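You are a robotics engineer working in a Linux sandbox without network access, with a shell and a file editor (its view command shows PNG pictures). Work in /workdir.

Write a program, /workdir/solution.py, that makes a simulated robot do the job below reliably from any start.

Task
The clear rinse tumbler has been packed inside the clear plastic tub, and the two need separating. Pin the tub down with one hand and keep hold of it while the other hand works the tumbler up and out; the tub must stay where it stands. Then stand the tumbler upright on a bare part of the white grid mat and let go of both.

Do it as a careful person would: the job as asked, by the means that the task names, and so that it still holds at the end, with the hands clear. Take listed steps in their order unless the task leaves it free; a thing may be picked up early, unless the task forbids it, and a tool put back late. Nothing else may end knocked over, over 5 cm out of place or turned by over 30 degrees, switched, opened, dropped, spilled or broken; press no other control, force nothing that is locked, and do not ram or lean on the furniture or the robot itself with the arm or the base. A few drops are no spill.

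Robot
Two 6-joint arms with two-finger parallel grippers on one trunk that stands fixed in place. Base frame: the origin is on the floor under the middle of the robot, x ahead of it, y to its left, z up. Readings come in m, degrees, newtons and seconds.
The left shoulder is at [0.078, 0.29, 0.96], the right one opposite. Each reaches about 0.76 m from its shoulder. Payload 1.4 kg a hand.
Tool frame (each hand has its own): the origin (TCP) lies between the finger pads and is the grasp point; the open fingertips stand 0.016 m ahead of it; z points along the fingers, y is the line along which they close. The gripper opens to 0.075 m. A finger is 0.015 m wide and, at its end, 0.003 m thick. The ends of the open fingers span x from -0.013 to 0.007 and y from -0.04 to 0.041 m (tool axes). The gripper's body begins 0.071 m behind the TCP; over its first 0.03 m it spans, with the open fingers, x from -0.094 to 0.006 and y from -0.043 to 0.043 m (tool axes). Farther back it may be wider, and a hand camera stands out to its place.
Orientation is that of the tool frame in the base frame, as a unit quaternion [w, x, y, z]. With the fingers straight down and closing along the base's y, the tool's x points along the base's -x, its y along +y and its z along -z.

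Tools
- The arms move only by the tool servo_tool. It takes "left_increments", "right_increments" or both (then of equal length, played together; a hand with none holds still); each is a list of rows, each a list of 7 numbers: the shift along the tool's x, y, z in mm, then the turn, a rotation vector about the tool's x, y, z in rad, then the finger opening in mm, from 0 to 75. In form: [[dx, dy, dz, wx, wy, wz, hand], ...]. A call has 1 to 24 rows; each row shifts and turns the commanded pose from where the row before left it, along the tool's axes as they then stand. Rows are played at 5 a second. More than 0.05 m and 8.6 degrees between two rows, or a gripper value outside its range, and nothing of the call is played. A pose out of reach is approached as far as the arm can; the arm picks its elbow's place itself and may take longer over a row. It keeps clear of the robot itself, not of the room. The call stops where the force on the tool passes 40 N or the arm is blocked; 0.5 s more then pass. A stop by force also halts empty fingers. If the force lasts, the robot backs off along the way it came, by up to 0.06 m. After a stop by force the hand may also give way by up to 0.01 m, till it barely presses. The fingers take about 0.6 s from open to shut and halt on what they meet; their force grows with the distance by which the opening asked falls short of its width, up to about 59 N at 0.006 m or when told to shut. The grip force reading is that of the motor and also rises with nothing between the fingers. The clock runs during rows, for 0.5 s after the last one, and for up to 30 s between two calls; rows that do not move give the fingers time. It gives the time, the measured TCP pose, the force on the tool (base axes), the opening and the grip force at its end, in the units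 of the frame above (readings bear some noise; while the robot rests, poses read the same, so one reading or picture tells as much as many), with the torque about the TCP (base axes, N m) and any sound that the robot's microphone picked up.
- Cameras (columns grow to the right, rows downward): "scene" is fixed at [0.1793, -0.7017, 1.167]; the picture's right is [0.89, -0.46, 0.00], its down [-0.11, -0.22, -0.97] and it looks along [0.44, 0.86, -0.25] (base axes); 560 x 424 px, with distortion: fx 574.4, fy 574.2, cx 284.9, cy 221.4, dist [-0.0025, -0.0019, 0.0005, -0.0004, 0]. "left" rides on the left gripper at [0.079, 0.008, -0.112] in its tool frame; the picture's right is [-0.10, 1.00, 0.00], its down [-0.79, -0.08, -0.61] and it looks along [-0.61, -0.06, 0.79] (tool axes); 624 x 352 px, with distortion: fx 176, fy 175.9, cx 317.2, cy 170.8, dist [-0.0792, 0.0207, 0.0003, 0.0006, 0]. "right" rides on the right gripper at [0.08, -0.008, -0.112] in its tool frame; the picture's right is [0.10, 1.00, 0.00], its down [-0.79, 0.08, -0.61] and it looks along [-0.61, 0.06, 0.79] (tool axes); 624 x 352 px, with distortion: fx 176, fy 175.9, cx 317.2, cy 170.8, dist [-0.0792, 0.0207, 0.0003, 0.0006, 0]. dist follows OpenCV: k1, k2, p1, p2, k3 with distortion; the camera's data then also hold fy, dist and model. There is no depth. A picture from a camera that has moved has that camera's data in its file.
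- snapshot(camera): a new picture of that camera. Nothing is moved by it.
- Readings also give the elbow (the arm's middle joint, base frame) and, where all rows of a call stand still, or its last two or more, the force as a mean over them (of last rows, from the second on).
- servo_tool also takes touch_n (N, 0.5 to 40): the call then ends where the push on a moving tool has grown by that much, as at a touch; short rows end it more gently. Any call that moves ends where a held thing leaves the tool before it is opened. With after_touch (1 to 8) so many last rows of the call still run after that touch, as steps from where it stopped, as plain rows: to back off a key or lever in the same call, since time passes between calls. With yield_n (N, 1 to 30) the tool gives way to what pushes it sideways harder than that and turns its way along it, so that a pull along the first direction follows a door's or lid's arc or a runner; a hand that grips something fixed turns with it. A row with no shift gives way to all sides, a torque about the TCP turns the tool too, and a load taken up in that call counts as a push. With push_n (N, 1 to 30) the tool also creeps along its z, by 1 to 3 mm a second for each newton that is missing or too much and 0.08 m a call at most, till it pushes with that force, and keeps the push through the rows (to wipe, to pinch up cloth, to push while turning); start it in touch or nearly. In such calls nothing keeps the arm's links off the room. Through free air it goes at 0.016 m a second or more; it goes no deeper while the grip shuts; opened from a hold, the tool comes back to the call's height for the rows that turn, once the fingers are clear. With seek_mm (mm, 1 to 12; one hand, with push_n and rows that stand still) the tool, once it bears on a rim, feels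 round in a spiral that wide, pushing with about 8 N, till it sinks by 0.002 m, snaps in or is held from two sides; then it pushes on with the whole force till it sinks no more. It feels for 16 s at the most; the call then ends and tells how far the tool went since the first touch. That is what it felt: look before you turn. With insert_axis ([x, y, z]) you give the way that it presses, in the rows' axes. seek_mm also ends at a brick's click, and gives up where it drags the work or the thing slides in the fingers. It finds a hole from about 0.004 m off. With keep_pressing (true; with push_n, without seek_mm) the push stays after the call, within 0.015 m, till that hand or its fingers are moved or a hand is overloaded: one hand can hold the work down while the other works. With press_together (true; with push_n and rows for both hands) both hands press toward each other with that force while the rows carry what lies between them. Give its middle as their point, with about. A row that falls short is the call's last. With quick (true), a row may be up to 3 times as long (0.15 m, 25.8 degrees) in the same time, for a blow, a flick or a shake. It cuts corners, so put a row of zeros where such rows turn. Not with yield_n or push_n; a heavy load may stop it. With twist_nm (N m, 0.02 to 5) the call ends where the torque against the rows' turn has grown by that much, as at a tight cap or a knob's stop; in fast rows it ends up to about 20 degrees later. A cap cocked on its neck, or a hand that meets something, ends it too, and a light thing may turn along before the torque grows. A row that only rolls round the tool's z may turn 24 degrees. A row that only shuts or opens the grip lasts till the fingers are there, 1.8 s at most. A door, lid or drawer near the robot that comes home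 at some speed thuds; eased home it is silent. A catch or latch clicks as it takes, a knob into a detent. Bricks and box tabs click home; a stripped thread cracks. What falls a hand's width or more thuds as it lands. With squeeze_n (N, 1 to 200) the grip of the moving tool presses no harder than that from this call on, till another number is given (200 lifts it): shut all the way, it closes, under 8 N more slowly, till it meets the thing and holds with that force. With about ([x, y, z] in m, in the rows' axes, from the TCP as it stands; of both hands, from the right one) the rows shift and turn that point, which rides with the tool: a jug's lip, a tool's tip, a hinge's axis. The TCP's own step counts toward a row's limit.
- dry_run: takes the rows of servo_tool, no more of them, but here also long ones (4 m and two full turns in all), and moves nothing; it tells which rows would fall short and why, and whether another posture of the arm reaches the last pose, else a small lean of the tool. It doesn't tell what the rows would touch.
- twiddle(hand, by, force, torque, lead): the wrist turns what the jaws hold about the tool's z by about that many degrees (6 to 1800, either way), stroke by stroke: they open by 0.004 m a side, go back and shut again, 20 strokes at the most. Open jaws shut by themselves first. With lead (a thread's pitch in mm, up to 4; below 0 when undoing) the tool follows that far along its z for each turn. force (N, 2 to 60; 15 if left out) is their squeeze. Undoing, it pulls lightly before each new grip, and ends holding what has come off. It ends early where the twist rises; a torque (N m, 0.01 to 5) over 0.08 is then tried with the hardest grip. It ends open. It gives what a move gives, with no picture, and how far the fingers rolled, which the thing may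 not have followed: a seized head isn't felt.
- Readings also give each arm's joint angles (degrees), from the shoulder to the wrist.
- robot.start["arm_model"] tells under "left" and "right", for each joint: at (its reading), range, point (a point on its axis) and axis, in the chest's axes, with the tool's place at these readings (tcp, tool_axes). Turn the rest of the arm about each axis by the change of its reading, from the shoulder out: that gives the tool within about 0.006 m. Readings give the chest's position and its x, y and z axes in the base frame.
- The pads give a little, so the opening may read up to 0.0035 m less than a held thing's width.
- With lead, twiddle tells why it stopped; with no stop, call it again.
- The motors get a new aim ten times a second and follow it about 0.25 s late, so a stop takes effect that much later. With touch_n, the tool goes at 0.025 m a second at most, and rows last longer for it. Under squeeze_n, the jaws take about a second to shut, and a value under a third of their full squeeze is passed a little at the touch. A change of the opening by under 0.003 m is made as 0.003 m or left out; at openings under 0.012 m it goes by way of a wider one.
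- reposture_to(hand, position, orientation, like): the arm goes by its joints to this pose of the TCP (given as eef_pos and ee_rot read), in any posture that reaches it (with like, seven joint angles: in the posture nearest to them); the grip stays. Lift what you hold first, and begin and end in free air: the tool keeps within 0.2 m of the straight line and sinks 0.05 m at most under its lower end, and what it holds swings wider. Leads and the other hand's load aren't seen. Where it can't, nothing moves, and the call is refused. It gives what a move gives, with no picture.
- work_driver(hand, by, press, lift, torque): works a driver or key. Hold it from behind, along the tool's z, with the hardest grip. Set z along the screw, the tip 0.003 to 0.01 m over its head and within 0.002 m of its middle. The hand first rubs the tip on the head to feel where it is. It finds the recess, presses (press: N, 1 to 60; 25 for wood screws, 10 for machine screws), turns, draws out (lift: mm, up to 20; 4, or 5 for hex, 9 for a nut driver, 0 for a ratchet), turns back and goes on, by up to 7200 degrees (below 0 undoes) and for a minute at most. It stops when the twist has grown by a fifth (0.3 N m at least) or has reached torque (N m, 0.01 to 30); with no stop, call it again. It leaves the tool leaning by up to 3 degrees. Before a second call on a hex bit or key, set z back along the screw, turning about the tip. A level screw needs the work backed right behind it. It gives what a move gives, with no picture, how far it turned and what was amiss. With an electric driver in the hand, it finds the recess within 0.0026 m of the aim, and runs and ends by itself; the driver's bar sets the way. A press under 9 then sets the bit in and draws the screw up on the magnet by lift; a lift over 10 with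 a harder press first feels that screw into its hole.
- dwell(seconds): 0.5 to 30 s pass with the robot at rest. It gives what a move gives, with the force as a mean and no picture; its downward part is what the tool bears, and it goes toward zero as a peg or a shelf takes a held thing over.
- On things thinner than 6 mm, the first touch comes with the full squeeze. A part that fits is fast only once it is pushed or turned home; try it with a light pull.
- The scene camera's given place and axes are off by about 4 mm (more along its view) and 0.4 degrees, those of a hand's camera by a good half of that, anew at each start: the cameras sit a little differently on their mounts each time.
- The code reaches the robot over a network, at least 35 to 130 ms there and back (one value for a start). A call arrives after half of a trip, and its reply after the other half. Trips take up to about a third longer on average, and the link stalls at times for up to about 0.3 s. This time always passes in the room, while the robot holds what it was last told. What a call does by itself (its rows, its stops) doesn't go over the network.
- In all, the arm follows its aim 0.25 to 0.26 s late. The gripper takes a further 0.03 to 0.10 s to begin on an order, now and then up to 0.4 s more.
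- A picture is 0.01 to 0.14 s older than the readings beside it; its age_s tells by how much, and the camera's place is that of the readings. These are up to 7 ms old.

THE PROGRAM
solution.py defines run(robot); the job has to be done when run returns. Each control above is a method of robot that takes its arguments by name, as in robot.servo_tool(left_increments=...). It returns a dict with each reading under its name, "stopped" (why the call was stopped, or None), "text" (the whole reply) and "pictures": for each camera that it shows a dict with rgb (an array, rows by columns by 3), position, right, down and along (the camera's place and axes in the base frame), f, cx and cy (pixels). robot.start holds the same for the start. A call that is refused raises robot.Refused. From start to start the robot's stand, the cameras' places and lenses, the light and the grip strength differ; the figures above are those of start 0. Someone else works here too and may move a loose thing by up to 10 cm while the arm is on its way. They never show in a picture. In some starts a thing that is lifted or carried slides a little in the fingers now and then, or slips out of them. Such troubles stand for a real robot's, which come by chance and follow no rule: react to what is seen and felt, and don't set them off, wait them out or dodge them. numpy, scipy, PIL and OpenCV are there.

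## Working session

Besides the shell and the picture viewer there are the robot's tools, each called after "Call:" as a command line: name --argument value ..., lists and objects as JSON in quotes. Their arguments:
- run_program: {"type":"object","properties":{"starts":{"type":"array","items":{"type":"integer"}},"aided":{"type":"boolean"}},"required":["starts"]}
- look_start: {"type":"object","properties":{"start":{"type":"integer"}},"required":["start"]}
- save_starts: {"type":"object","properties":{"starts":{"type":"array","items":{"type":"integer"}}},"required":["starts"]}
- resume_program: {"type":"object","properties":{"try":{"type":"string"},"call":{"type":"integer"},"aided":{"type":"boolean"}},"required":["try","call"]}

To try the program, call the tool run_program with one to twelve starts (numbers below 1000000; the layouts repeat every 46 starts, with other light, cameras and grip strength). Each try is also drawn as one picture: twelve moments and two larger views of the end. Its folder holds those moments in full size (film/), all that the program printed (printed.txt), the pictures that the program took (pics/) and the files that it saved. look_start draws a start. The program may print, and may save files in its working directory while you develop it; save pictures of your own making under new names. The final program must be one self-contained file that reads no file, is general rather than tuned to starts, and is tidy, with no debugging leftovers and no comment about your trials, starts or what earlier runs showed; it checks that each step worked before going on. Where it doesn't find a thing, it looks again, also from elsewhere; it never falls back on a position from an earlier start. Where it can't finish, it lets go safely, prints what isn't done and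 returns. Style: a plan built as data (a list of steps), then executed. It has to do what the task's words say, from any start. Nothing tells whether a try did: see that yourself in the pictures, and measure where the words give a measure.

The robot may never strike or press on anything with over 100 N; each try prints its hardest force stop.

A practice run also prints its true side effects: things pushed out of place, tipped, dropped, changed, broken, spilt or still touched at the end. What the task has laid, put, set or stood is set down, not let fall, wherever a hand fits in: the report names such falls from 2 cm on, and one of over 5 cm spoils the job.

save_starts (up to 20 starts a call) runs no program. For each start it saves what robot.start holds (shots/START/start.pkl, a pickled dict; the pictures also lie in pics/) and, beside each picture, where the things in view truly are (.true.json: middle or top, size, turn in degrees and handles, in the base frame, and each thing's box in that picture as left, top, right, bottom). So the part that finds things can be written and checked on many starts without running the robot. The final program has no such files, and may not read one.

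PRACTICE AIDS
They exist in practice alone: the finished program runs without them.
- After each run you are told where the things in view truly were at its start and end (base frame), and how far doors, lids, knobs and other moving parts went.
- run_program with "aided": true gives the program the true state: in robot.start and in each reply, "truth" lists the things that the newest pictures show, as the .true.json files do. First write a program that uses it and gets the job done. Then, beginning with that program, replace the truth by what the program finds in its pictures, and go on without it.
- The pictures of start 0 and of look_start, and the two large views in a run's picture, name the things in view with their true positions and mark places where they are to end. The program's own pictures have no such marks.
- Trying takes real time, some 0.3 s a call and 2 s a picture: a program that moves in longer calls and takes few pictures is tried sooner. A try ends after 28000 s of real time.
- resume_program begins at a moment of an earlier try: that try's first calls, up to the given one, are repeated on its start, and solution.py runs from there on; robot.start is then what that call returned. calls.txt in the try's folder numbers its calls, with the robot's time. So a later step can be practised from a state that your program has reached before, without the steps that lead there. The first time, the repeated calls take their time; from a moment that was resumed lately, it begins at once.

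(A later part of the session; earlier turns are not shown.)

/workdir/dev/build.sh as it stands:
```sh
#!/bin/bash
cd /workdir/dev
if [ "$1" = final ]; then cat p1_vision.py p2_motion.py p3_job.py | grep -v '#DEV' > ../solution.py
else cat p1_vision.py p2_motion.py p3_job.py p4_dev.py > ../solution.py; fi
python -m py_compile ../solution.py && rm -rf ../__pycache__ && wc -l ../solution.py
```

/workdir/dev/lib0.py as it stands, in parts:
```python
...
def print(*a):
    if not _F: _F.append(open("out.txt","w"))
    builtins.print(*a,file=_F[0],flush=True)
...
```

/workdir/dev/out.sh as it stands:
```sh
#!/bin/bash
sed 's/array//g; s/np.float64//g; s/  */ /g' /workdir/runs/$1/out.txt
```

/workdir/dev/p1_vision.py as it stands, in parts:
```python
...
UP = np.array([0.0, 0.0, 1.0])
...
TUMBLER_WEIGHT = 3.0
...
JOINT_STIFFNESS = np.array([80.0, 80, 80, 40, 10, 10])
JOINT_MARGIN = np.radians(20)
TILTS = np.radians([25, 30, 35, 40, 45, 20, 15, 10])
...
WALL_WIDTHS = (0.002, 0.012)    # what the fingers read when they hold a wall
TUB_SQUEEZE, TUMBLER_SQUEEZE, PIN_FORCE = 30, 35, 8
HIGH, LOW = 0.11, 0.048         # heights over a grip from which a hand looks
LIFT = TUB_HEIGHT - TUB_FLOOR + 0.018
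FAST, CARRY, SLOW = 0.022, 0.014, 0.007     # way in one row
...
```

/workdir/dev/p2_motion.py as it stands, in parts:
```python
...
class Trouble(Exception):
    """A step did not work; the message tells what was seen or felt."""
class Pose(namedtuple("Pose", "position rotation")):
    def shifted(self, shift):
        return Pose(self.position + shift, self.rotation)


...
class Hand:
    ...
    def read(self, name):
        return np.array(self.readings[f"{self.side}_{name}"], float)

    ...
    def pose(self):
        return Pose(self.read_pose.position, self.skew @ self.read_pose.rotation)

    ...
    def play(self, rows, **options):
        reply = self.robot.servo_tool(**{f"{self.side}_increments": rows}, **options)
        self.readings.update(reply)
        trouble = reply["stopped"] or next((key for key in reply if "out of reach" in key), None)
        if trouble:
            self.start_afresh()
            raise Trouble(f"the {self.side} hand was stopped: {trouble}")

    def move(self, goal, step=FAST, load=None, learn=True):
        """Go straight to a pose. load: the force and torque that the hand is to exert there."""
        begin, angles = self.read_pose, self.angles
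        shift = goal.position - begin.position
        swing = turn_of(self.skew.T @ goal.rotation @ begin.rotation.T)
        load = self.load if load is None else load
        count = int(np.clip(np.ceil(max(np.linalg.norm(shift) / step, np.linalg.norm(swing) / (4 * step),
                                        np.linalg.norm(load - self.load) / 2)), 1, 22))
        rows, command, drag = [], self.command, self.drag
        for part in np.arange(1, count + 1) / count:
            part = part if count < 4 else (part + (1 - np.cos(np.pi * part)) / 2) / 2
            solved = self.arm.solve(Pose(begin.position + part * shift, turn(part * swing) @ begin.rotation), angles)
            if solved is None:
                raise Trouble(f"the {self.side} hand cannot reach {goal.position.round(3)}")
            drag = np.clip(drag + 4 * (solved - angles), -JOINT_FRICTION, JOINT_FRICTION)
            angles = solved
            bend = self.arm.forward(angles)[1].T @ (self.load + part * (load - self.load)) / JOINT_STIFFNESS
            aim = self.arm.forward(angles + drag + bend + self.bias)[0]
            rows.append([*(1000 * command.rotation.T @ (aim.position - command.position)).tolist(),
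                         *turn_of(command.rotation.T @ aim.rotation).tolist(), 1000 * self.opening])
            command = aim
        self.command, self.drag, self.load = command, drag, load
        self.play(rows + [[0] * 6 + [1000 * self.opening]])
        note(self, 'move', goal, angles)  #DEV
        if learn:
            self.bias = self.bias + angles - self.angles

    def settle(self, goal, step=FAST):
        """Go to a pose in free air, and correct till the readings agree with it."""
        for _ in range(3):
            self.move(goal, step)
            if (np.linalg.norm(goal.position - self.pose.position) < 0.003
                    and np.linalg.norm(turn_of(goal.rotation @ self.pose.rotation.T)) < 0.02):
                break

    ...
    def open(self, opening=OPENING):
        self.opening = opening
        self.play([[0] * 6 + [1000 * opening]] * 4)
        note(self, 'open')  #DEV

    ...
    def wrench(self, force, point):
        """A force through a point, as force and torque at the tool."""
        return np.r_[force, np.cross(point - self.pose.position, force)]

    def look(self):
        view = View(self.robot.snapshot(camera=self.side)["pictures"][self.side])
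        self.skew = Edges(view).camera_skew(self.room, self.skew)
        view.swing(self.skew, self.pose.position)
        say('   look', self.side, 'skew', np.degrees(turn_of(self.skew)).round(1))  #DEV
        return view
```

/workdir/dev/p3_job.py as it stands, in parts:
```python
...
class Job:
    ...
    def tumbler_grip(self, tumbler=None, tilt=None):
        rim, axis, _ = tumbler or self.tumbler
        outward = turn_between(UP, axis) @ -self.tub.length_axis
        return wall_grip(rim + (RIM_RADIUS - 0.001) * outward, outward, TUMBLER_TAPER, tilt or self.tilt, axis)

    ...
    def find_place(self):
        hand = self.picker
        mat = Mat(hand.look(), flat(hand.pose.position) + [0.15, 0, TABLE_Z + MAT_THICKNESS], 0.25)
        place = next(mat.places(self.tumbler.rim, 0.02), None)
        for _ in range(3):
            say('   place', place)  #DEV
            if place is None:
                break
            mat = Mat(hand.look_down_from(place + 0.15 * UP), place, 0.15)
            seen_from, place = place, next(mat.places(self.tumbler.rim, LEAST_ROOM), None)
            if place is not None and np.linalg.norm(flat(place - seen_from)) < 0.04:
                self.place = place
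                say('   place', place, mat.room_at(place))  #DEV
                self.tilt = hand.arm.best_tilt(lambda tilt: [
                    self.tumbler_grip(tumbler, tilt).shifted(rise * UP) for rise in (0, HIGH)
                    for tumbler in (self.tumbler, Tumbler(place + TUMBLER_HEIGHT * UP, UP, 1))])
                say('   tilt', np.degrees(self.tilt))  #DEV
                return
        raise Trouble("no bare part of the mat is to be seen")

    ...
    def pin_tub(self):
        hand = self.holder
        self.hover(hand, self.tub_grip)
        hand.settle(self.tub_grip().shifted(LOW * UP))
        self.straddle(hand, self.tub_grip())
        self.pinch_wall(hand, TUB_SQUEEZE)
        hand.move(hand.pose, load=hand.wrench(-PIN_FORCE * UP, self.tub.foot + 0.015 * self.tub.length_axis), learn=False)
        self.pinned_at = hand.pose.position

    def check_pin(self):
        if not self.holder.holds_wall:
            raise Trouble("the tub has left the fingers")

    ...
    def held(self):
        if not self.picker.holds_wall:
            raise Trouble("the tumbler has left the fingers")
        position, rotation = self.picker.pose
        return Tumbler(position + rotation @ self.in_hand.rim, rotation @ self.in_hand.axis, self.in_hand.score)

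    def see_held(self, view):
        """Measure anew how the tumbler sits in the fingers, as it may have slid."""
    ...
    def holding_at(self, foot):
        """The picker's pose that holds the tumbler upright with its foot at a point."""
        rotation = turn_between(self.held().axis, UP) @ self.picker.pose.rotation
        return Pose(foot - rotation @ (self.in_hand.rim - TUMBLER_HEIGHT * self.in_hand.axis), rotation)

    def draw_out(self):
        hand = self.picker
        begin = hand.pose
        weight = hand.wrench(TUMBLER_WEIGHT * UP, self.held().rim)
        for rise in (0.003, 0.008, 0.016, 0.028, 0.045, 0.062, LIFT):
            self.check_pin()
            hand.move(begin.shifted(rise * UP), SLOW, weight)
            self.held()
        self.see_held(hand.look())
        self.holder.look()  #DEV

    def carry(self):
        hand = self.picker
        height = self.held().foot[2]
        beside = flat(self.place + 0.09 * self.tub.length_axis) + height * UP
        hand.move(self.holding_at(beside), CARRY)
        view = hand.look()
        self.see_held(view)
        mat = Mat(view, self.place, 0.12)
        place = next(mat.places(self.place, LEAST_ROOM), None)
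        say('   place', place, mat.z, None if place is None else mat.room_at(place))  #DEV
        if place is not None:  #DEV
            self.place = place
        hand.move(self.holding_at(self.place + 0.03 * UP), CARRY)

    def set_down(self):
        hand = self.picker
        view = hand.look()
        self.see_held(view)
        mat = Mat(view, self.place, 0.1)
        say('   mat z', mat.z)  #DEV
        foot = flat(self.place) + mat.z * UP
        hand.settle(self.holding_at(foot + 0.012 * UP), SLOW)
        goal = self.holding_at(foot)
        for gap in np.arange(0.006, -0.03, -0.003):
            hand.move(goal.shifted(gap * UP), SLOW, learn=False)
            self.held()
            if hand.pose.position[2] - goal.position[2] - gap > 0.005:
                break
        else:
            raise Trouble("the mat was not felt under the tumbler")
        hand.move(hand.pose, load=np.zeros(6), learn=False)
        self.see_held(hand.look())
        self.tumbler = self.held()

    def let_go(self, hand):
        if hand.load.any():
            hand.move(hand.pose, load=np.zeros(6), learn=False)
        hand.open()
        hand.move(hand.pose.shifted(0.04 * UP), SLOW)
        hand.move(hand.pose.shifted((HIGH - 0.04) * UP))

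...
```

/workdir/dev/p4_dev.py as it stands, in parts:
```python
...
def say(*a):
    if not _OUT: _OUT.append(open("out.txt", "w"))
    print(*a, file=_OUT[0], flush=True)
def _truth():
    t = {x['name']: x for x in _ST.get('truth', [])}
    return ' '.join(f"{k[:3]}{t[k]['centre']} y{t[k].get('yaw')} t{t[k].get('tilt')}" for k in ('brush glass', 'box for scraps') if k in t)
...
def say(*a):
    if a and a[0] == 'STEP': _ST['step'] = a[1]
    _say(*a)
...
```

```bash
cd /workdir; dev/out.sh 015_start110
```

```text
 #1 24.6 r pinch [ 0.4416 -0.1554 0.8124] F[-0.3, -0.6, 1.6] w0.0062 g56.8 bru[0.445, -0.057, 0.811] y90.0 t0 box[0.445, -0.082, 0.79] y90.0 t0
 #2 25.8 l pinch [ 0.4433 -0.0255 0.8502] F[-1.4, 1.4, 0.4] w0.0051 g56.6 bru[0.445, -0.056, 0.812] y91.0 t1 box[0.445, -0.082, 0.79] y91.0 t0
 #3 27.8 r move [ 0.442 -0.1555 0.8096] e[-0.5 -0.7 -3.4] [-0.1 -0.3 0.4] F[1.0, -1.0, 15.8] w0.0062 g57.4 bru[0.445, -0.056, 0.813] y91.0 t2 box[0.445, -0.082, 0.79] y91.0 t0
 #4 29.0 l move [ 0.4433 -0.0255 0.8527] e[-0.2 0. 0. ] [ 0. -0. -0.1] F[-0.8, -0.1, -4.5] w0.0051 g56.9 bru[0.445, -0.056, 0.814] y91.0 t2 box[0.445, -0.082, 0.79] y91.0 t0
 rightF [0.1, -0.4, 14.8] [0.21, 0.35, 0.03] 0.0062 57.1 [ 0.4422 -0.1556 0.8095] leftT [-0.01, 0.04, 0.04]
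 #5 30.2 r move [ 0.4424 -0.1553 0.8098] e[0.4 0.2 0.2] [-0.1 -0.2 0.2] F[-2.6, 0.4, 13.4] w0.0062 g57.4 bru[0.445, -0.056, 0.814] y91.0 t2 box[0.445, -0.082, 0.79] y91.0 t0
 #6 31.4 l move [ 0.4435 -0.026 0.8547] e[ 0. -0.5 2. ] [-0. 0. 0.1] F[0.4, -0.8, -6.8] w0.0051 g56.9 bru[0.445, -0.056, 0.815] y91.0 t2 box[0.446, -0.082, 0.79] y91.0 t0
 rightF [-2.2, -0.9, 12.2] [0.32, 0.4, -0.07] 0.0062 57.0 [ 0.4425 -0.1553 0.8098] leftT [-0.03, 0.03, -0.03]
 #7 32.6 r move [ 0.4429 -0.156 0.809 ] e[ 0.9 -0.5 -0.6] [-0.3 -0.4 0.3] F[-3.0, -0.4, 15.9] w0.0062 g57.2 bru[0.445, -0.056, 0.816] y91.0 t2 box[0.446, -0.082, 0.79] y91.0 t0
 #8 33.8 l move [ 0.4438 -0.0262 0.8565] e[ 0.3 -0.7 3.8] [-0.1 -0.1 0.1] F[1.8, -2.7, -6.0] w0.0051 g57.3 bru[0.445, -0.056, 0.817] y91.0 t2 box[0.446, -0.082, 0.79] y91.0 t0
 rightF [-2.8, -0.3, 16.1] [0.36, 0.48, -0.03] 0.0062 57.5 [ 0.4431 -0.1561 0.809 ] leftT [0.15, 0.1, -0.01]
 #9 35.0 r move [ 0.4436 -0.1569 0.8085] e[ 1.6 -1.4 -1.1] [-0.6 -0.6 0.4] F[-2.4, -0.7, 18.8] w0.0062 g57.4 bru[0.445, -0.056, 0.817] y92.0 t2 box[0.446, -0.082, 0.79] y91.0 t0
 #10 36.1 l move [ 0.4441 -0.0262 0.8591] e[ 0.6 -0.7 6.4] [-0.3 -0.2 0.3] F[5.6, -6.1, -7.3] w0.0051 g56.7 bru[0.445, -0.056, 0.819] y92.0 t2 box[0.446, -0.082, 0.791] y92.0 t0
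 rightF [-2.5, 0.7, 18.8] [0.49, 0.46, -0.02] 0.0064 56.8 [ 0.4439 -0.157 0.8084] leftT [0.18, -0.01, 0.04]
 #11 37.3 r move [ 0.444 -0.157 0.8081] e[ 2. -1.5 -1.5] [-1.2 -1. 0.6] F[-1.2, 0.2, 19.8] w0.0064 g56.6 bru[0.445, -0.056, 0.819] y92.0 t2 box[0.446, -0.082, 0.79] y92.0 t0
 #12 38.5 l move [ 0.4448 -0.0257 0.8604] e[ 1.3 -0.2 7.7] [-0.5 -0.2 0.4] F[-0.4, 0.4, -11.2] w0.0051 g56.2 bru[0.445, -0.056, 0.82] y92.0 t2 box[0.446, -0.082, 0.79] y92.0 t0
 rightF [-1.2, -0.8, 20.7] [0.63, 0.6, 0.04] 0.0066 56.9 [ 0.444 -0.157 0.8082] leftT [0.19, -0.07, 0.01]
 #13 39.7 r move [ 0.4441 -0.1572 0.8079] e[ 2.1 -1.7 -1.7] [-1.5 -1.2 0.7] F[-3.9, -0.4, 20.8] w0.0066 g56.7 bru[0.446, -0.056, 0.821] y92.0 t2 box[0.446, -0.082, 0.79] y92.0 t0
 #14 40.9 l move [ 0.4444 -0.0265 0.8627] e[ 0.9 -1. 10. ] [-0.5 -0.2 0.4] F[0.0, -1.1, -11.3] w0.0051 g56.8 bru[0.445, -0.056, 0.822] y92.0 t2 box[0.446, -0.082, 0.791] y92.0 t0
 rightF [-3.4, 0.0, 19.7] [0.72, 0.62, 0.04] 0.0066 56.9 [ 0.4444 -0.1573 0.8078] leftT [0.18, -0.05, 0.05]
 #15 42.1 r move [ 0.4442 -0.1577 0.8073] e[ 2.2 -2.2 -2.3] [-1.8 -1.6 0.9] F[-0.9, 0.4, 22.1] w0.0066 g57.1 bru[0.446, -0.056, 0.822] y92.0 t2 box[0.447, -0.082, 0.79] y92.0 t0
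 ODD {'stopped': 'stopped in row 3 (left hand): the held thing left the tool; the commanded pose is now the measured one', 'stopped in row 3 (left hand)': 'the held thing left the tool; the commanded pose is now the measured one'}
Traceback (most recent call last):
 File "solution.py", line 908, in run
 _run(_Spy(robot))
 ~~~~^^^^^^^^^^^^^
 File "solution.py", line 869, in run
 l.move(b.shifted(0.002*UP),SLOW,l.wrench(P*UP,c),learn=False)
 ~~~~~~^^^^^^^^^^^^^^^^^^^^^^^^^^^^^^^^^^^^^^^^^^^^^^^^^^^^^^^
 File "solution.py", line 584, in move
 self.play(rows + [[0] * 6 + [1000 * self.opening]])
 ~~~~~~~~~^^^^^^^^^^^^^^^^^^^^^^^^^^^^^^^^^^^^^^^^^^
 File "solution.py", line 560, in play
 raise Trouble(f"the {self.side} hand was stopped: {trouble}")
<run_path>.Trouble: the left hand was stopped: stopped in row 3 (left hand): the held thing left the tool; the commanded pose is now the measured one

cpu 0.62109757
```

```bash
cd /workdir/dev; python - <<'E'
s=open('p1_vision.py').read()
s=s.replace("TUB_SQUEEZE, TUMBLER_SQUEEZE, PIN_FORCE = 30, 35, 8","TUB_SQUEEZE, TUMBLER_SQUEEZE, PIN_FORCE = 45, 50, 12")
open('p1_vision.py','w').write(s)
s=open('p3_job.py').read()
s=s.replace("self.tub.foot + 0.015 * self.tub.length_axis), learn=False)","self.tub.foot), learn=False)")
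a=s.index("    def draw_out");b=s.index("    def carry")
s=s[:a]+'''    def draw_out(self):
        """The tumbler is wedged in and gives slowly, so the pull grows only while it hardly rises."""
        hand = self.picker
        begin = hand.pose
        pull, risen = TUMBLER_WEIGHT, 0.0
        for _ in range(40):
            self.check_pin()
            hand.move(begin.shifted((risen + 0.003) * UP), SLOW, hand.wrench(pull * UP, self.held().rim), learn=False)
            gain = hand.pose.position[2] - begin.position[2] - risen
            risen += gain
            say('    pull', round(pull, 1), round(risen * 1000, 1), self.holder.read('force'))  #DEV
            if risen > 0.028:
                break
            pull = np.clip(pull + 1000 * (0.002 - gain), TUMBLER_WEIGHT, 16)
        weight = hand.wrench(TUMBLER_WEIGHT * UP, self.held().rim)
        hand.move(begin.shifted(0.05 * UP), SLOW, weight)
        hand.move(begin.shifted(LIFT * UP), SLOW)
        self.see_held(hand.look())
        self.holder.look()  #DEV

'''+s[b:]
open('p3_job.py','w').write(s)
E
./build.sh
```

```text
905 ../solution.py
```

Call:
run_program --starts '[110,111,112,113]' --aided true

```text
start 110: the program ran to its end; ended at 62 s after 51 calls; force stops 0; side effects: scrap box is still touched; picture: runs/016_start110/film.png
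truly, at the start (base frame, m): box for scraps middle [0.445, -0.08, 0.79], turned 90.0 degrees; brush glass middle [0.445, -0.055, 0.811], turned 90.0 degrees; grid mat middle [0.654, -0.001, 0.761], turned 90.0 degrees; lid middle [0.37, -0.32, 0.773], turned 90.0 degrees; lid of the pale pink ink cube middle [0.603, 0.21, 0.778], turned 102.0 degrees; pale pink ink cube middle [0.603, 0.21, 0.772], turned 102.0 degrees; lid of the blush ink cube middle [0.646, -0.257, 0.776], turned 60.0 degrees
truly, at the end (base frame, m): box for scraps middle [0.447, -0.081, 0.79], turned 92.0 degrees; brush glass middle [0.592, 0.113, 0.808], turned 95.0 degrees; grid mat middle [0.654, -0.001, 0.761], turned 90.0 degrees; lid of the pale pink ink cube middle [0.603, 0.21, 0.778], turned 102.0 degrees; pale pink ink cube middle [0.603, 0.21, 0.772], turned 102.0 degrees; oblong acrylic block middle [0.688, 0.102, 0.767], turned 83.0 degrees; sealed pack of lily dies middle [0.613, 0.246, 0.762], turned 86.0 degrees; lid middle [0.37, -0.32, 0.773], turned 90.0 degrees; solid lily stamp middle [0.655, 0.278, 0.763], turned 22.0 degrees; long border stamp middle [0.762, 0.156, 0.765], turned 62.0 degrees; lily shading stamp middle [0.721, 0.27, 0.775], turned -66.0 degrees; square acrylic block middle [0.721, 0.27, 0.768], turned 114.0 degrees; lid of the blush ink cube middle [0.646, -0.257, 0.776], turned 60.0 degrees; blush ink cube middle [0.646, -0.257, 0.77], turned 60.0 degrees; bud cluster stamp middle [0.782, 0.143, 0.764], turned 62.0 degrees; short border stamp middle [0.78, 0.112, 0.764], turned 152.0 degrees
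truly, parts that move: lid of the clear case of red inks turns from 0 (shut) to 150 (open) degrees: -0 at the start, -0 to -0 on the way, -0 at the end
Could not let go of the tumbler: the left hand cannot reach [0.594 0.143 0.967]

start 111: the program ran to its end; ended at 68 s after 56 calls; force stops 0; side effects: none; picture: runs/016_start111/film.png
truly, at the start (base frame, m): box for scraps middle [0.445, -0.03, 0.79], turned 90.0 degrees; brush glass middle [0.445, -0.005, 0.811], turned 90.0 degrees; grid mat middle [0.654, 0.049, 0.761], turned 90.0 degrees; lid middle [0.37, -0.27, 0.773], turned 90.0 degrees; lid of the pale pink ink cube middle [0.603, 0.26, 0.778], turned 102.0 degrees
truly, at the end (base frame, m): box for scraps middle [0.447, -0.028, 0.79], turned 92.0 degrees; brush glass middle [0.583, 0.168, 0.808], turned 89.0 degrees; grid mat middle [0.654, 0.049, 0.761], turned 90.0 degrees; lid of the pale pink ink cube middle [0.603, 0.26, 0.778], turned 102.0 degrees; pale pink ink cube middle [0.603, 0.26, 0.772], turned 102.0 degrees; sealed pack of lily dies middle [0.613, 0.296, 0.762], turned 86.0 degrees; oblong acrylic block middle [0.688, 0.152, 0.767], turned 82.0 degrees; lid middle [0.37, -0.27, 0.773], turned 90.0 degrees; solid lily stamp middle [0.655, 0.328, 0.763], turned 22.0 degrees; lily shading stamp middle [0.721, 0.32, 0.775], turned -66.0 degrees; lid of the blush ink cube middle [0.646, -0.207, 0.776], turned 60.0 degrees; square acrylic block middle [0.721, 0.32, 0.768], turned 114.0 degrees; long border stamp middle [0.762, 0.206, 0.765], turned 62.0 degrees; blush ink cube middle [0.646, -0.207, 0.77], turned 60.0 degrees; bud cluster stamp middle [0.782, 0.193, 0.764], turned 62.0 degrees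; short border stamp middle [0.78, 0.162, 0.764], turned 152.0 degrees
truly, parts that move: lid of the clear case of red inks turns from 0 (shut) to 150 (open) degrees: -0 at the start, -0 to -0 on the way, -0 at the end

start 112: the program ran to its end; ended at 74 s after 61 calls; force stops 0; side effects: none; picture: runs/016_start112/film.png
truly, at the start (base frame, m): box for scraps middle [0.495, -0.03, 0.79], turned 90.0 degrees; brush glass middle [0.495, -0.005, 0.811], turned 90.0 degrees; grid mat middle [0.704, 0.049, 0.761], turned 90.0 degrees; lid middle [0.42, -0.27, 0.773], turned 90.0 degrees; lid of the pale pink ink cube middle [0.653, 0.26, 0.778], turned 102.0 degrees; pale pink ink cube middle [0.653, 0.26, 0.772], turned 102.0 degrees
truly, at the end (base frame, m): box for scraps middle [0.498, -0.028, 0.79], turned 90.0 degrees; brush glass middle [0.634, 0.167, 0.808], turned 87.0 degrees; grid mat middle [0.704, 0.049, 0.761], turned 90.0 degrees; lid of the pale pink ink cube middle [0.653, 0.26, 0.778], turned 102.0 degrees; pale pink ink cube middle [0.653, 0.26, 0.772], turned 102.0 degrees; lid middle [0.42, -0.27, 0.773], turned 90.0 degrees; sealed pack of lily dies middle [0.663, 0.296, 0.762], turned 86.0 degrees; oblong acrylic block middle [0.738, 0.152, 0.767], turned 82.0 degrees; solid lily stamp middle [0.705, 0.328, 0.763], turned 22.0 degrees; lily shading stamp middle [0.771, 0.32, 0.775], turned -66.0 degrees; lid of the blush ink cube middle [0.696, -0.207, 0.776], turned 60.0 degrees; square acrylic block middle [0.771, 0.32, 0.768], turned 114.0 degrees; long border stamp middle [0.812, 0.206, 0.765], turned 62.0 degrees; blush ink cube middle [0.696, -0.207, 0.77], turned 60.0 degrees; bud cluster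 stamp middle [0.832, 0.193, 0.764], turned 62.0 degrees; short border stamp middle [0.83, 0.162, 0.764], turned 152.0 degrees
truly, parts that move: lid of the clear case of red inks turns from 0 (shut) to 150 (open) degrees: -0 at the start, -0 to -0 on the way, -0 at the end

start 113: the program ran to its end; ended at 74 s after 59 calls; force stops 0; side effects: none; picture: runs/016_start113/film.png
truly, at the start (base frame, m): box for scraps middle [0.395, -0.03, 0.79], turned 90.0 degrees; brush glass middle [0.395, -0.005, 0.811], turned 90.0 degrees; grid mat middle [0.604, 0.05, 0.761], turned 90.0 degrees; lid middle [0.32, -0.27, 0.773], turned 90.0 degrees; lid of the pale pink ink cube middle [0.553, 0.26, 0.778], turned 102.0 degrees; pale pink ink cube middle [0.553, 0.26, 0.772], turned 102.0 degrees; lid of the blush ink cube middle [0.596, -0.206, 0.776], turned 60.0 degrees; blush ink cube middle [0.596, -0.206, 0.77], turned 60.0 degrees; sealed pack of lily dies middle [0.563, 0.297, 0.762], turned 86.0 degrees; lid of the clear case of red inks middle [0.639, -0.231, 0.781], turned to -0.0 degrees (shut 0.0, open 150.0); oblong acrylic block middle [0.638, 0.152, 0.767], turned 83.0 degrees; clear case of red inks middle [0.631, -0.226, 0.766], turned 60.0 degrees; bar magnet middle [0.442, -0.461, 0.769], turned 90.0 degrees; lid of the vermilion ink cube middle [0.656, -0.241, 0.776], turned 150.0 degrees; sheet of card with two stamped lilies middle [0.636, -0.004, 0.762], its own corners [[0.774, -0.114, 0.762], [0.777, 0.101, 0.762], [0.498, 0.106, 0.762], [0.494, -0.11, 0.762]], 100% lying open; solid lily stamp middle [0.604, 0.328, 0.763], turned 22.0 degrees
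truly, at the end (base frame, m): box for scraps middle [0.402, -0.029, 0.79], turned 91.0 degrees; brush glass middle [0.534, 0.168, 0.808], turned 86.0 degrees; grid mat middle [0.604, 0.05, 0.761], turned 90.0 degrees; lid of the pale pink ink cube middle [0.553, 0.26, 0.778], turned 102.0 degrees; pale pink ink cube middle [0.553, 0.26, 0.772], turned 102.0 degrees; sealed pack of lily dies middle [0.563, 0.297, 0.762], turned 86.0 degrees; oblong acrylic block middle [0.638, 0.152, 0.767], turned 83.0 degrees; lid middle [0.32, -0.27, 0.773], turned 90.0 degrees; solid lily stamp middle [0.604, 0.328, 0.763], turned 22.0 degrees; lily shading stamp middle [0.671, 0.32, 0.775], turned -66.0 degrees; square acrylic block middle [0.671, 0.32, 0.768], turned 114.0 degrees; long border stamp middle [0.712, 0.206, 0.765], turned 62.0 degrees; lid of the blush ink cube middle [0.596, -0.206, 0.776], turned 60.0 degrees; blush ink cube middle [0.596, -0.206, 0.77], turned 60.0 degrees; bud cluster stamp middle [0.732, 0.193, 0.764], turned 62.0 degrees; short border stamp middle [0.73, 0.162, 0.764], turned 152.0 degrees
truly, parts that move: lid of the clear case of red inks turns from 0 (shut) to 150 (open) degrees: -0 at the start, -0 to -0 on the way, -0 at the end
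```

```bash
cd /workdir; for s in 110 111 112 113; do echo == $s; dev/out.sh 016_start$s | grep "pull\|ODD" | awk '{printf "%s/%s ", $2,$3}'; echo; done;  dev/out.sh 016_start111 | sed -n '/STEP take/,$p' | grep -v pull
```

```text
== 110
3.0/2.0 3.0/3.1 3.9/4.2 4.8/5.2 5.8/6.1 6.9/7.5 7.5/8.4 8.6/9.6 9.4/10.7 10.3/12.8 10.2/40.6 
== 111
3.0/1.5 3.5/2.7 4.3/3.6 5.4/4.6 6.4/5.3 7.7/6.4 8.6/7.9 9.1/8.4 10.6/9.5 11.5/11.1 11.9/12.0 13.0/43.0 
== 112
3.0/3.8 3.0/5.4 3.4/6.2 4.6/7.3 5.5/8.4 6.4/9.2 7.6/10.1 8.7/11.8 9.0/13.9 8.9/14.3 10.5/15.2 11.6/47.2 
== 113
3.0/1.5 3.5/2.4 4.6/3.6 5.4/4.3 6.7/5.3 7.7/6.4 8.6/8.4 8.6/8.9 10.1/10.7 10.3/11.2 11.8/14.1 10.9/35.1 
STEP take hold of the tumbler
 #20 27.3 l pinch [0.4414 0.0353 0.84 ] F[1.3, -0.2, 2.9] w0.0057 g55.1 bru[0.446, -0.002, 0.813] y90.0 t4 box[0.446, -0.029, 0.79] y90.0 t0
 look left skew [ 1.7 -1.9 -1.4]
 held [0.4449 0.0009 0.8573] d [-1.7 1.9 3.7] lean [0.1 3.5] was [0.5 0.3] 0.4
STEP draw the tumbler out
 #22 28.7 l move [0.4427 0.0363 0.8415] e[ 1.3 1. -1.5] [-0.1 -0. 0.5] F[-2.5, 2.0, -4.7] w0.0057 g55.1 bru[0.446, -0.002, 0.814] y90.0 t4 box[0.446, -0.029, 0.79] y90.0 t0
 #23 29.7 l move [0.4419 0.035 0.8427] e[ 0.5 -0.3 -1.8] [-0.2 -0. 0.3] F[4.0, -2.1, -4.0] w0.0057 g54.9 bru[0.446, -0.002, 0.815] y90.0 t4 box[0.446, -0.029, 0.79] y90.0 t0
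 #24 30.6 l move [0.4423 0.0353 0.8436] e[ 0.9 0. -2.1] [-0.2 0. 0.3] F[2.5, -1.7, -5.6] w0.0057 g55.1 bru[0.446, -0.002, 0.816] y90.0 t4 box[0.446, -0.029, 0.79] y90.0 t0
 #25 31.6 l move [0.4423 0.0354 0.8446] e[ 0.9 0.1 -2. ] [-0.1 0.1 0.4] F[-0.1, -0.2, -5.3] w0.0057 g54.9 bru[0.446, -0.002, 0.816] y90.0 t4 box[0.446, -0.029, 0.79] y91.0 t0
 #26 32.5 l move [0.4423 0.0357 0.8453] e[ 0.9 0.4 -2.3] [-0.1 0.1 0.4] F[-0.1, 0.1, -7.4] w0.0054 g55.7 bru[0.446, -0.002, 0.817] y90.0 t4 box[0.446, -0.029, 0.79] y91.0 t0
 #27 33.5 l move [0.4423 0.0356 0.8464] e[ 0.9 0.3 -1.9] [-0.1 0.1 0.3] F[0.3, -1.0, -8.6] w0.0054 g55.2 bru[0.446, -0.002, 0.818] y90.0 t3 box[0.446, -0.029, 0.791] y91.0 t0
 #28 34.4 l move [0.4422 0.0354 0.8479] e[ 0.8 0.1 -1.5] [-0.1 0.1 0.3] F[6.5, -6.0, -9.2] w0.0054 g54.9 bru[0.445, -0.002, 0.819] y90.0 t3 box[0.446, -0.029, 0.791] y91.0 t1
 #29 35.4 l move [0.4416 0.0349 0.8484] e[ 0.2 -0.4 -2.5] [-0.1 0.2 0.2] F[1.5, -1.1, -10.4] w0.0054 g55.5 bru[0.445, -0.002, 0.819] y90.0 t3 box[0.446, -0.029, 0.791] y91.0 t1
 #30 36.4 l move [0.4418 0.035 0.8495] e[ 0.4 -0.3 -1.9] [0. 0.1 0.4] F[4.2, -2.0, -11.0] w0.0054 g55.2 bru[0.445, -0.002, 0.82] y90.0 t3 box[0.445, -0.029, 0.791] y91.0 t1
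 #31 37.3 l move [0.4419 0.0354 0.8511] e[ 0.5 0.1 -1.4] [-0.1 0.2 0.3] F[2.6, -2.5, -12.1] w0.0054 g55.1 bru[0.445, -0.001, 0.821] y90.0 t3 box[0.445, -0.028, 0.791] y92.0 t1
 #32 38.3 l move [0.441 0.0352 0.852 ] e[-0.4 -0.1 -2.1] [0. 0.2 0.4] F[-0.6, 1.1, -12.7] w0.0054 g55.6 bru[0.445, -0.001, 0.822] y90.0 t3 box[0.445, -0.028, 0.791] y92.0 t1
 #33 39.2 l move [0.4452 0.0267 0.883 ] e[ 3.8 -8.6 28. ] [-2.8 -1.5 -0.4] F[1.7, -1.0, -4.4] w0.0054 g54.8 bru[0.448, -0.013, 0.856] y89.0 t6 box[0.446, -0.028, 0.79] y92.0 t0
 #34 41.2 l move [0.4396 0.039 0.8909] e[-1.8 3.7 0.9] [ 0.5 0.4 -0. ] F[-3.3, 1.4, -2.5] w0.0054 g55.3 bru[0.442, 0.0, 0.863] y89.0 t3 box[0.446, -0.028, 0.79] y92.0 t0
 #35 42.8 l move [0.4397 0.0353 0.9099] e[-1.7 0. -4.1] [ 0.2 0.8 -0.1] F[2.5, -0.2, -3.4] w0.0054 g55.0 bru[0.443, -0.002, 0.881] y89.0 t3 box[0.446, -0.028, 0.79] y92.0 t0
 look left skew [ 1.5 -1.7 -1.5]
 held [0.4425 0.0007 0.9275] d [-1. -0.2 0.4] lean [1. 3.1] was [1.2 3.5] 0.26
 look right skew [-1.6 -1.2 4.3]
STEP carry it to the mat
 #38 46.2 l move [0.572 0.1146 0.917 ] e[-0.8 -1.6 5.1] [-0.6 -0.7 0.2] F[-6.5, 2.1, -3.9] w0.0054 g55.1 bru[0.575, 0.076, 0.889] y89.0 t1 box[0.446, -0.028, 0.79] y92.0 t0
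 look left skew [ 0.9 -2.3 -2.7]
 held [0.5745 0.0795 0.9333] d [ 1. 0.1 -0.2] lean [-1.1 1.1] was [-1.2 1.1] 0.36
 place [0.5822 0.1677 0.7609] 0.760930925668202 0.05558102194094672
 #40 48.9 l move [0.5822 0.2012 0.8626] e[ 2.8 -1.9 -4.8] [ 0.6 0.3 -0.2] F[10.9, -2.7, -1.2] w0.0054 g54.9 bru[0.585, 0.165, 0.833] y89.0 t1 box[0.447, -0.028, 0.79] y92.0 t0
STEP set it down
 look left skew [ 0.7 -1.8 -2.7]
 held [0.5845 0.1661 0.8781] d [-0.6 0.4 0.2] lean [ 0.7 -0.5] was [ 0.7 -0.4] 0.44
 mat z 0.7627083755809778
 #42 50.4 l move [0.5802 0.203 0.8503] e[ 0.1 0.3 -0.6] [0.1 0.3 0.3] F[12.7, -2.4, -4.1] w0.0054 g55.2 bru[0.583, 0.166, 0.821] y89.0 t1 box[0.447, -0.028, 0.79] y92.0 t0
 #43 51.4 l move [0.579 0.2029 0.8445] e[-0.9 0.2 -0.4] [-0.1 -0.2 -0. ] F[8.3, -2.5, -3.1] w0.0054 g54.5 bru[0.582, 0.166, 0.815] y89.0 t1 box[0.447, -0.028, 0.79] y92.0 t0
 #44 52.3 l move [0.5795 0.2025 0.8444] e[-0.4 -0.2 2.5] [-0.1 -0.3 -0.2] F[-4.1, 0.2, -2.5] w0.0054 g55.5 bru[0.583, 0.166, 0.816] y89.0 t1 box[0.447, -0.028, 0.79] y92.0 t0
 #45 53.3 l move [0.5817 0.2021 0.844 ] e[ 1.8 -0.6 5.1] [-0.3 -0.7 -0.1] F[-7.8, 1.9, -2.3] w0.0054 g54.6 bru[0.585, 0.166, 0.816] y89.0 t1 box[0.447, -0.028, 0.79] y92.0 t0
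 #46 54.5 l move [0.5796 0.2023 0.8369] e[-2.1 0.2 -7.1] [ 0.5 0.5 -0.1] F[-11.5, 3.2, -2.4] w0.0054 g55.0 bru[0.583, 0.167, 0.809] y89.0 t1 box[0.447, -0.028, 0.79] y92.0 t0
 look left skew [ 1.3 -1.9 -2.6]
 held [0.5818 0.1679 0.8519] d [-0. 0.8 -0.4] lean [-0.4 -0.8] was [-0.3 -0.9] 0.44
STEP let go of the tumbler
 #48 56.4 l open [0.5816 0.2029 0.8389] F[-4.1, 1.2, -1.1] w0.0264 g0.0 bru[0.583, 0.168, 0.808] y89.0 t0 box[0.447, -0.028, 0.79] y92.0 t0
 #49 58.3 l move [0.5834 0.2027 0.8809] e[ 1.8 -0.2 2. ] [-0.1 -0.9 -0. ] F[6.1, -0.8, -0.2] w0.0264 g0.1 bru[0.583, 0.168, 0.808] y89.0 t0 box[0.447, -0.028, 0.79] y92.0 t0
 #50 59.9 l move [0.5824 0.2036 0.9538] e[-1. 0.9 2.9] [-0.1 -0.1 -0. ] F[-7.4, 1.6, -1.6] w0.0264 g0.1 bru[0.583, 0.168, 0.808] y89.0 t0 box[0.447, -0.028, 0.79] y92.0 t0
 look left skew [ 0.7 -4.6 -2.1]
 stands [Tumbler(rim=([0.5855, 0.169 , 0.8537]), axis=([-0.0001, 0. , 1. ]), score=0.7483951449394226)]
STEP let go of the tub
 #52 62.4 r move [ 0.4507 -0.105 0.8075] e[1.1 2. 2. ] [ 0.8 -0.3 0.3] F[-1.7, -1.8, 2.4] w0.0063 g50.9 bru[0.583, 0.168, 0.808] y89.0 t0 box[0.447, -0.028, 0.79] y92.0 t0
 #53 64.0 r open [ 0.4508 -0.1053 0.8074] F[-0.8, 0.6, 2.4] w0.0261 g0.1 bru[0.583, 0.168, 0.808] y89.0 t0 box[0.447, -0.028, 0.79] y92.0 t0
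 #54 65.9 r move [ 0.4507 -0.1045 0.8453] e[-0.1 0.8 -2.1] [-0. 0.2 0.1] F[0.3, -1.0, -2.7] w0.0261 g0.1 bru[0.583, 0.168, 0.808] y89.0 t0 box[0.447, -0.028, 0.79] y92.0 t0
 #55 67.5 r move [ 0.45 -0.1051 0.9151] e[-0.7 -0.6 -0.2] [0. 0. 0.] F[0.0, 0.2, -2.3] w0.0261 g0.1 bru[0.583, 0.168, 0.808] y89.0 t0 box[0.447, -0.028, 0.79] y92.0 t0
 look right skew [-2.7 -2.2 3.2]
cpu 4.034266677
```

```bash
cd /workdir/dev; python - <<'E'
s=open('p1_vision.py').read()
s=s.replace("JOINT_MARGIN = np.radians(20)","JOINT_MARGIN = np.radians(25)")
open('p1_vision.py','w').write(s)
s=open('p2_motion.py').read()
s=s.replace("def move(self, goal, step=FAST, load=None, learn=True):","def move(self, goal, step=FAST, load=None, learn=True, rest=1):")
s=s.replace("self.play(rows + [[0] * 6 + [1000 * self.opening]])","self.play(rows + [[0] * 6 + [1000 * self.opening]] * rest)")
s=s.replace("np.linalg.norm(load - self.load) / 2)), 1, 22))","np.linalg.norm(load - self.load) / 2)), 1, 24 - rest))")
open('p2_motion.py','w').write(s)
s=open('p3_job.py').read()
s=s.replace('''                    self.tumbler_grip(tumbler, tilt).shifted(rise * UP) for rise in (0, HIGH)
''','''                    self.tumbler_grip(tumbler, tilt).shifted(rise * UP) for rise in (0, LIFT)
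''')
s=s.replace("hand.move(begin.shifted((risen + 0.003) * UP), SLOW, hand.wrench(pull * UP, self.held().rim), learn=False)","hand.move(begin.shifted((risen + 0.002) * UP), SLOW, hand.wrench(pull * UP, self.held().rim), learn=False, rest=10)")
s=s.replace("if risen > 0.028:","if risen > 0.022:")
s=s.replace("pull = np.clip(pull + 1000 * (0.002 - gain), TUMBLER_WEIGHT, 16)","pull = min(pull + (gain < 0.0005), 16)")
a=s.index("        goal = self.holding_at(foot)\n");b=s.index("        hand.move(hand.pose, load=np.zeros(6), learn=False)\n        self.see_held")
s=s[:a]+'''        goal = self.holding_at(foot)
        carrying = hand.read("force")[2]
        for depth in np.arange(0.004, 0.035, 0.005):
            hand.move(goal.shifted(-depth * UP), SLOW / 2, learn=False, rest=3)
            self.held()
            say('    down', round(depth * 1000), round(hand.read("force")[2] - carrying, 1), round((hand.pose.position[2] - goal.position[2]) * 1000, 1), _truth()[:26])  #DEV
            if hand.read("force")[2] - carrying > 6:
                break
        else:
            raise Trouble("the mat was not felt under the tumbler")
'''+s[b:]
s=s.replace("hand.settle(self.holding_at(foot + 0.012 * UP), SLOW)","hand.move(self.holding_at(foot + 0.012 * UP), SLOW, rest=3)")
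s=s.replace("hand.move(hand.pose.shifted((HIGH - 0.04) * UP))","hand.move(hand.pose.shifted(-0.07 * hand.pose.rotation[:, 2]))")
open('p3_job.py','w').write(s)
E
./build.sh; cat > summ.py <<'E'
import sys,glob,re,pickle,numpy as np
for d in sorted(glob.glob(f'/workdir/runs/{sys.argv[1]}_*')):
    T=open(d+'/out.txt').read().splitlines();print('==',d[-12:],[l.split()[1] for l in T if l.strip().startswith('tilt')])
    print('  pull',' '.join('/'.join(l.split()[1:3]) for l in T if l.strip().startswith('pull')))
    print('  down',' | '.join(' '.join(l.split()[1:4])+' z'+l.split()[6][:5] for l in T if l.strip().startswith('down')))
    for l in T:
        if 'ODD' in l or 'Error' in l or 'TROUBLE' in l: print('  ',l.strip()[:200])
E
```

```text
907 ../solution.py
```

Call:
run_program --starts '[110,112,114,115]' --aided true

```text
start 110: the program ran to its end; ended at 74 s after 40 calls; force stops 0; side effects: scrap box is still touched; brush glass is still touched; picture: runs/017_start110/film.png
truly, at the start (base frame, m): box for scraps middle [0.445, -0.08, 0.79], turned 90.0 degrees; brush glass middle [0.445, -0.055, 0.811], turned 90.0 degrees; grid mat middle [0.654, -0.001, 0.761], turned 90.0 degrees; lid middle [0.37, -0.32, 0.773], turned 90.0 degrees; lid of the pale pink ink cube middle [0.603, 0.21, 0.778], turned 102.0 degrees; pale pink ink cube middle [0.603, 0.21, 0.772], turned 102.0 degrees; lid of the blush ink cube middle [0.646, -0.257, 0.776], turned 60.0 degrees
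truly, at the end (base frame, m): box for scraps middle [0.447, -0.082, 0.79], turned 91.0 degrees; brush glass middle [0.444, -0.055, 0.885], turned 91.0 degrees; grid mat middle [0.654, -0.001, 0.761], turned 90.0 degrees; lid middle [0.37, -0.32, 0.773], turned 90.0 degrees; lid of the blush ink cube middle [0.646, -0.257, 0.776], turned 60.0 degrees; blush ink cube middle [0.646, -0.257, 0.77], turned 60.0 degrees; sheet of card with two stamped lilies middle [0.686, -0.055, 0.762], its own corners [[0.824, -0.165, 0.762], [0.827, 0.051, 0.762], [0.548, 0.055, 0.762], [0.544, -0.16, 0.762]], 100% lying open; clear case of red inks middle [0.681, -0.276, 0.766], turned 60.0 degrees; lid of the clear case of red inks middle [0.689, -0.281, 0.781], turned to -0.0 degrees (shut 0.0, open 150.0); lid of the vermilion ink cube middle [0.706, -0.291, 0.776], turned 150.0 degrees; lid of the pale pink ink cube middle [0.603, 0.21, 0.778], turned 102.0 degrees; oblong acrylic block middle [0.688, 0.102, 0.767], turned 82.0 degrees; pale pink ink cube middle [0.603, 0.21, 0.772], turned 102.0 degrees; lid of the coral ink cube middle [0.747, -0.239, 0.775], turned -46.0 degrees; coral ink cube middle [0.747, -0.239, 0.768], turned -46.0 degrees; lid of the ruby ink cube middle [0.735, -0.307, 0.776], turned -120.0 degrees
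truly, parts that move: lid of the clear case of red inks turns from 0 (shut) to 150 (open) degrees: -0 at the start, -0 to -0 on the way, -0 at the end
Could not carry it to the mat: the left hand cannot reach [0.586 0.062 0.923]

start 112: the program ran to its end; ended at 108 s after 63 calls; force stops 0; side effects: none; picture: runs/017_start112/film.png
truly, at the start (base frame, m): box for scraps middle [0.495, -0.03, 0.79], turned 90.0 degrees; brush glass middle [0.495, -0.005, 0.811], turned 90.0 degrees; grid mat middle [0.704, 0.049, 0.761], turned 90.0 degrees; lid middle [0.42, -0.27, 0.773], turned 90.0 degrees; lid of the pale pink ink cube middle [0.653, 0.26, 0.778], turned 102.0 degrees; pale pink ink cube middle [0.653, 0.26, 0.772], turned 102.0 degrees
truly, at the end (base frame, m): box for scraps middle [0.496, -0.032, 0.79], turned 92.0 degrees; brush glass middle [0.637, 0.161, 0.808], turned 91.0 degrees; grid mat middle [0.704, 0.049, 0.761], turned 90.0 degrees; lid of the pale pink ink cube middle [0.653, 0.26, 0.778], turned 102.0 degrees; pale pink ink cube middle [0.653, 0.26, 0.772], turned 102.0 degrees; lid middle [0.42, -0.27, 0.773], turned 90.0 degrees; sealed pack of lily dies middle [0.663, 0.296, 0.762], turned 86.0 degrees; oblong acrylic block middle [0.738, 0.152, 0.767], turned 82.0 degrees; solid lily stamp middle [0.705, 0.328, 0.763], turned 22.0 degrees; lily shading stamp middle [0.772, 0.32, 0.775], turned -66.0 degrees; square acrylic block middle [0.771, 0.32, 0.768], turned 114.0 degrees; long border stamp middle [0.812, 0.206, 0.765], turned 62.0 degrees; lid of the blush ink cube middle [0.696, -0.207, 0.776], turned 60.0 degrees; bud cluster stamp middle [0.832, 0.193, 0.764], turned 62.0 degrees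; short border stamp middle [0.83, 0.162, 0.764], turned 152.0 degrees; blush ink cube middle [0.696, -0.207, 0.77], turned 60.0 degrees
truly, parts that move: lid of the clear case of red inks turns from 0 (shut) to 150 (open) degrees: -0 at the start, -0 to -0 on the way, -0 at the end

start 114: the program ran to its end; ended at 102 s after 59 calls; force stops 0; side effects: none; picture: runs/017_start114/film.png
truly, at the start (base frame, m): box for scraps middle [0.445, 0.02, 0.79], turned 90.0 degrees; brush glass middle [0.445, 0.045, 0.811], turned 90.0 degrees; grid mat middle [0.654, 0.099, 0.761], turned 90.0 degrees; lid middle [0.37, -0.22, 0.773], turned 90.0 degrees; lid of the pale pink ink cube middle [0.603, 0.31, 0.778], turned 102.0 degrees; pale pink ink cube middle [0.603, 0.31, 0.772], turned 102.0 degrees
truly, at the end (base frame, m): box for scraps middle [0.449, 0.022, 0.79], turned 91.0 degrees; brush glass middle [0.577, 0.217, 0.808], turned 91.0 degrees; grid mat middle [0.654, 0.099, 0.761], turned 90.0 degrees; lid of the pale pink ink cube middle [0.603, 0.31, 0.778], turned 102.0 degrees; pale pink ink cube middle [0.603, 0.31, 0.772], turned 102.0 degrees; lid middle [0.37, -0.22, 0.773], turned 90.0 degrees; sealed pack of lily dies middle [0.613, 0.346, 0.762], turned 86.0 degrees; oblong acrylic block middle [0.688, 0.202, 0.767], turned 82.0 degrees; solid lily stamp middle [0.655, 0.378, 0.763], turned 22.0 degrees; lily shading stamp middle [0.722, 0.37, 0.775], turned -66.0 degrees; square acrylic block middle [0.721, 0.37, 0.768], turned 114.0 degrees; long border stamp middle [0.762, 0.256, 0.765], turned 62.0 degrees; lid of the blush ink cube middle [0.646, -0.157, 0.776], turned 60.0 degrees; blush ink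 cube middle [0.646, -0.157, 0.77], turned 60.0 degrees; bud cluster stamp middle [0.782, 0.243, 0.764], turned 62.0 degrees; short border stamp middle [0.78, 0.212, 0.764], turned 152.0 degrees
truly, parts that move: lid of the clear case of red inks turns from 0 (shut) to 150 (open) degrees: -0 at the start, -0 to -0 on the way, -0 at the end

start 115: the program ran to its end; ended at 70 s after 39 calls; force stops 0; side effects: scrap box is still touched; brush glass is still touched; picture: runs/017_start115/film.png
truly, at the start (base frame, m): box for scraps middle [0.445, -0.08, 0.79], turned 90.0 degrees; brush glass middle [0.445, -0.055, 0.811], turned 90.0 degrees; grid mat middle [0.654, -0.001, 0.761], turned 90.0 degrees; lid middle [0.37, -0.32, 0.773], turned 90.0 degrees; lid of the pale pink ink cube middle [0.603, 0.21, 0.778], turned 102.0 degrees; pale pink ink cube middle [0.603, 0.21, 0.772], turned 102.0 degrees; lid of the blush ink cube middle [0.646, -0.257, 0.776], turned 60.0 degrees; blush ink cube middle [0.646, -0.257, 0.77], turned 60.0 degrees
truly, at the end (base frame, m): box for scraps middle [0.449, -0.082, 0.79], turned 91.0 degrees; brush glass middle [0.445, -0.056, 0.885], turned 89.0 degrees; grid mat middle [0.654, -0.001, 0.761], turned 90.0 degrees; lid middle [0.37, -0.32, 0.773], turned 90.0 degrees; lid of the blush ink cube middle [0.646, -0.257, 0.776], turned 60.0 degrees; blush ink cube middle [0.646, -0.257, 0.77], turned 60.0 degrees; sheet of card with two stamped lilies middle [0.686, -0.055, 0.762], its own corners [[0.824, -0.165, 0.762], [0.827, 0.051, 0.762], [0.548, 0.055, 0.762], [0.544, -0.16, 0.762]], 100% lying open; clear case of red inks middle [0.681, -0.276, 0.766], turned 60.0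 degrees; lid of the clear case of red inks middle [0.689, -0.281, 0.781], turned to -0.0 degrees (shut 0.0, open 150.0); lid of the vermilion ink cube middle [0.706, -0.291, 0.776], turned 150.0 degrees; vermilion ink cube middle [0.706, -0.291, 0.77], turned 150.0 degrees; lid of the pale pink ink cube middle [0.603, 0.21, 0.778], turned 102.0 degrees; lid of the coral ink cube middle [0.747, -0.239, 0.775], turned -46.0 degrees; oblong acrylic block middle [0.688, 0.102, 0.767], turned 82.0 degrees; coral ink cube middle [0.747, -0.239, 0.768], turned -46.0 degrees; pale pink ink cube middle [0.603, 0.21, 0.772], turned 102.0 degrees
truly, parts that move: lid of the clear case of red inks turns from 0 (shut) to 150 (open) degrees: -0 at the start, -0 to -0 on the way, -0 at the end
Could not carry it to the mat: the left hand cannot reach [0.571 0.056 0.924]
```

```bash
cd /workdir; python dev/summ.py 017
```

```text
== 017_start110 ['25.0']
  pull 3.0/2.9 3.0/4.5 3.0/5.7 3.0/6.8 3.0/7.7 3.0/8.2 3.0/8.8 3.0/9.3 4.0/10.2 4.0/10.6 5.0/11.7 5.0/12.6 5.0/13.7 5.0/19.6 5.0/25.6
  down 
== 017_start112 ['29.999999999999996']
  pull 3.0/3.9 3.0/6.0 3.0/7.1 3.0/8.2 3.0/9.0 3.0/9.5 4.0/10.3 4.0/12.2 4.0/12.6 5.0/13.4 5.0/13.8 6.0/14.6 6.0/15.3 6.0/16.1 6.0/21.5 6.0/33.5
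  down 4 4.1 -2.7 z0.808 | 9 5.3 -2.9 z0.808 | 14 8.8 -3.2 z0.808
== 017_start114 ['25.0']
  pull 3.0/3.1 3.0/5.4 3.0/6.0 3.0/7.1 3.0/7.9 3.0/8.3 4.0/9.3 4.0/9.8 5.0/10.7 5.0/11.2 5.0/11.6 6.0/12.5 6.0/13.0 7.0/16.3 7.0/27.6
  down 4 0.4 -0.9 z0.808 | 9 3.1 -1.4 z0.808 | 14 5.0 -1.8 z0.808 | 19 7.0 -2.2 z0.808
== 017_start115 ['25.0']
  pull 3.0/3.5 3.0/5.8 3.0/6.8 3.0/7.7 3.0/8.0 4.0/9.4 4.0/10.0 4.0/10.5 4.0/10.9 5.0/11.7 5.0/13.1 5.0/14.7 5.0/21.2 5.0/31.6
  down 
```

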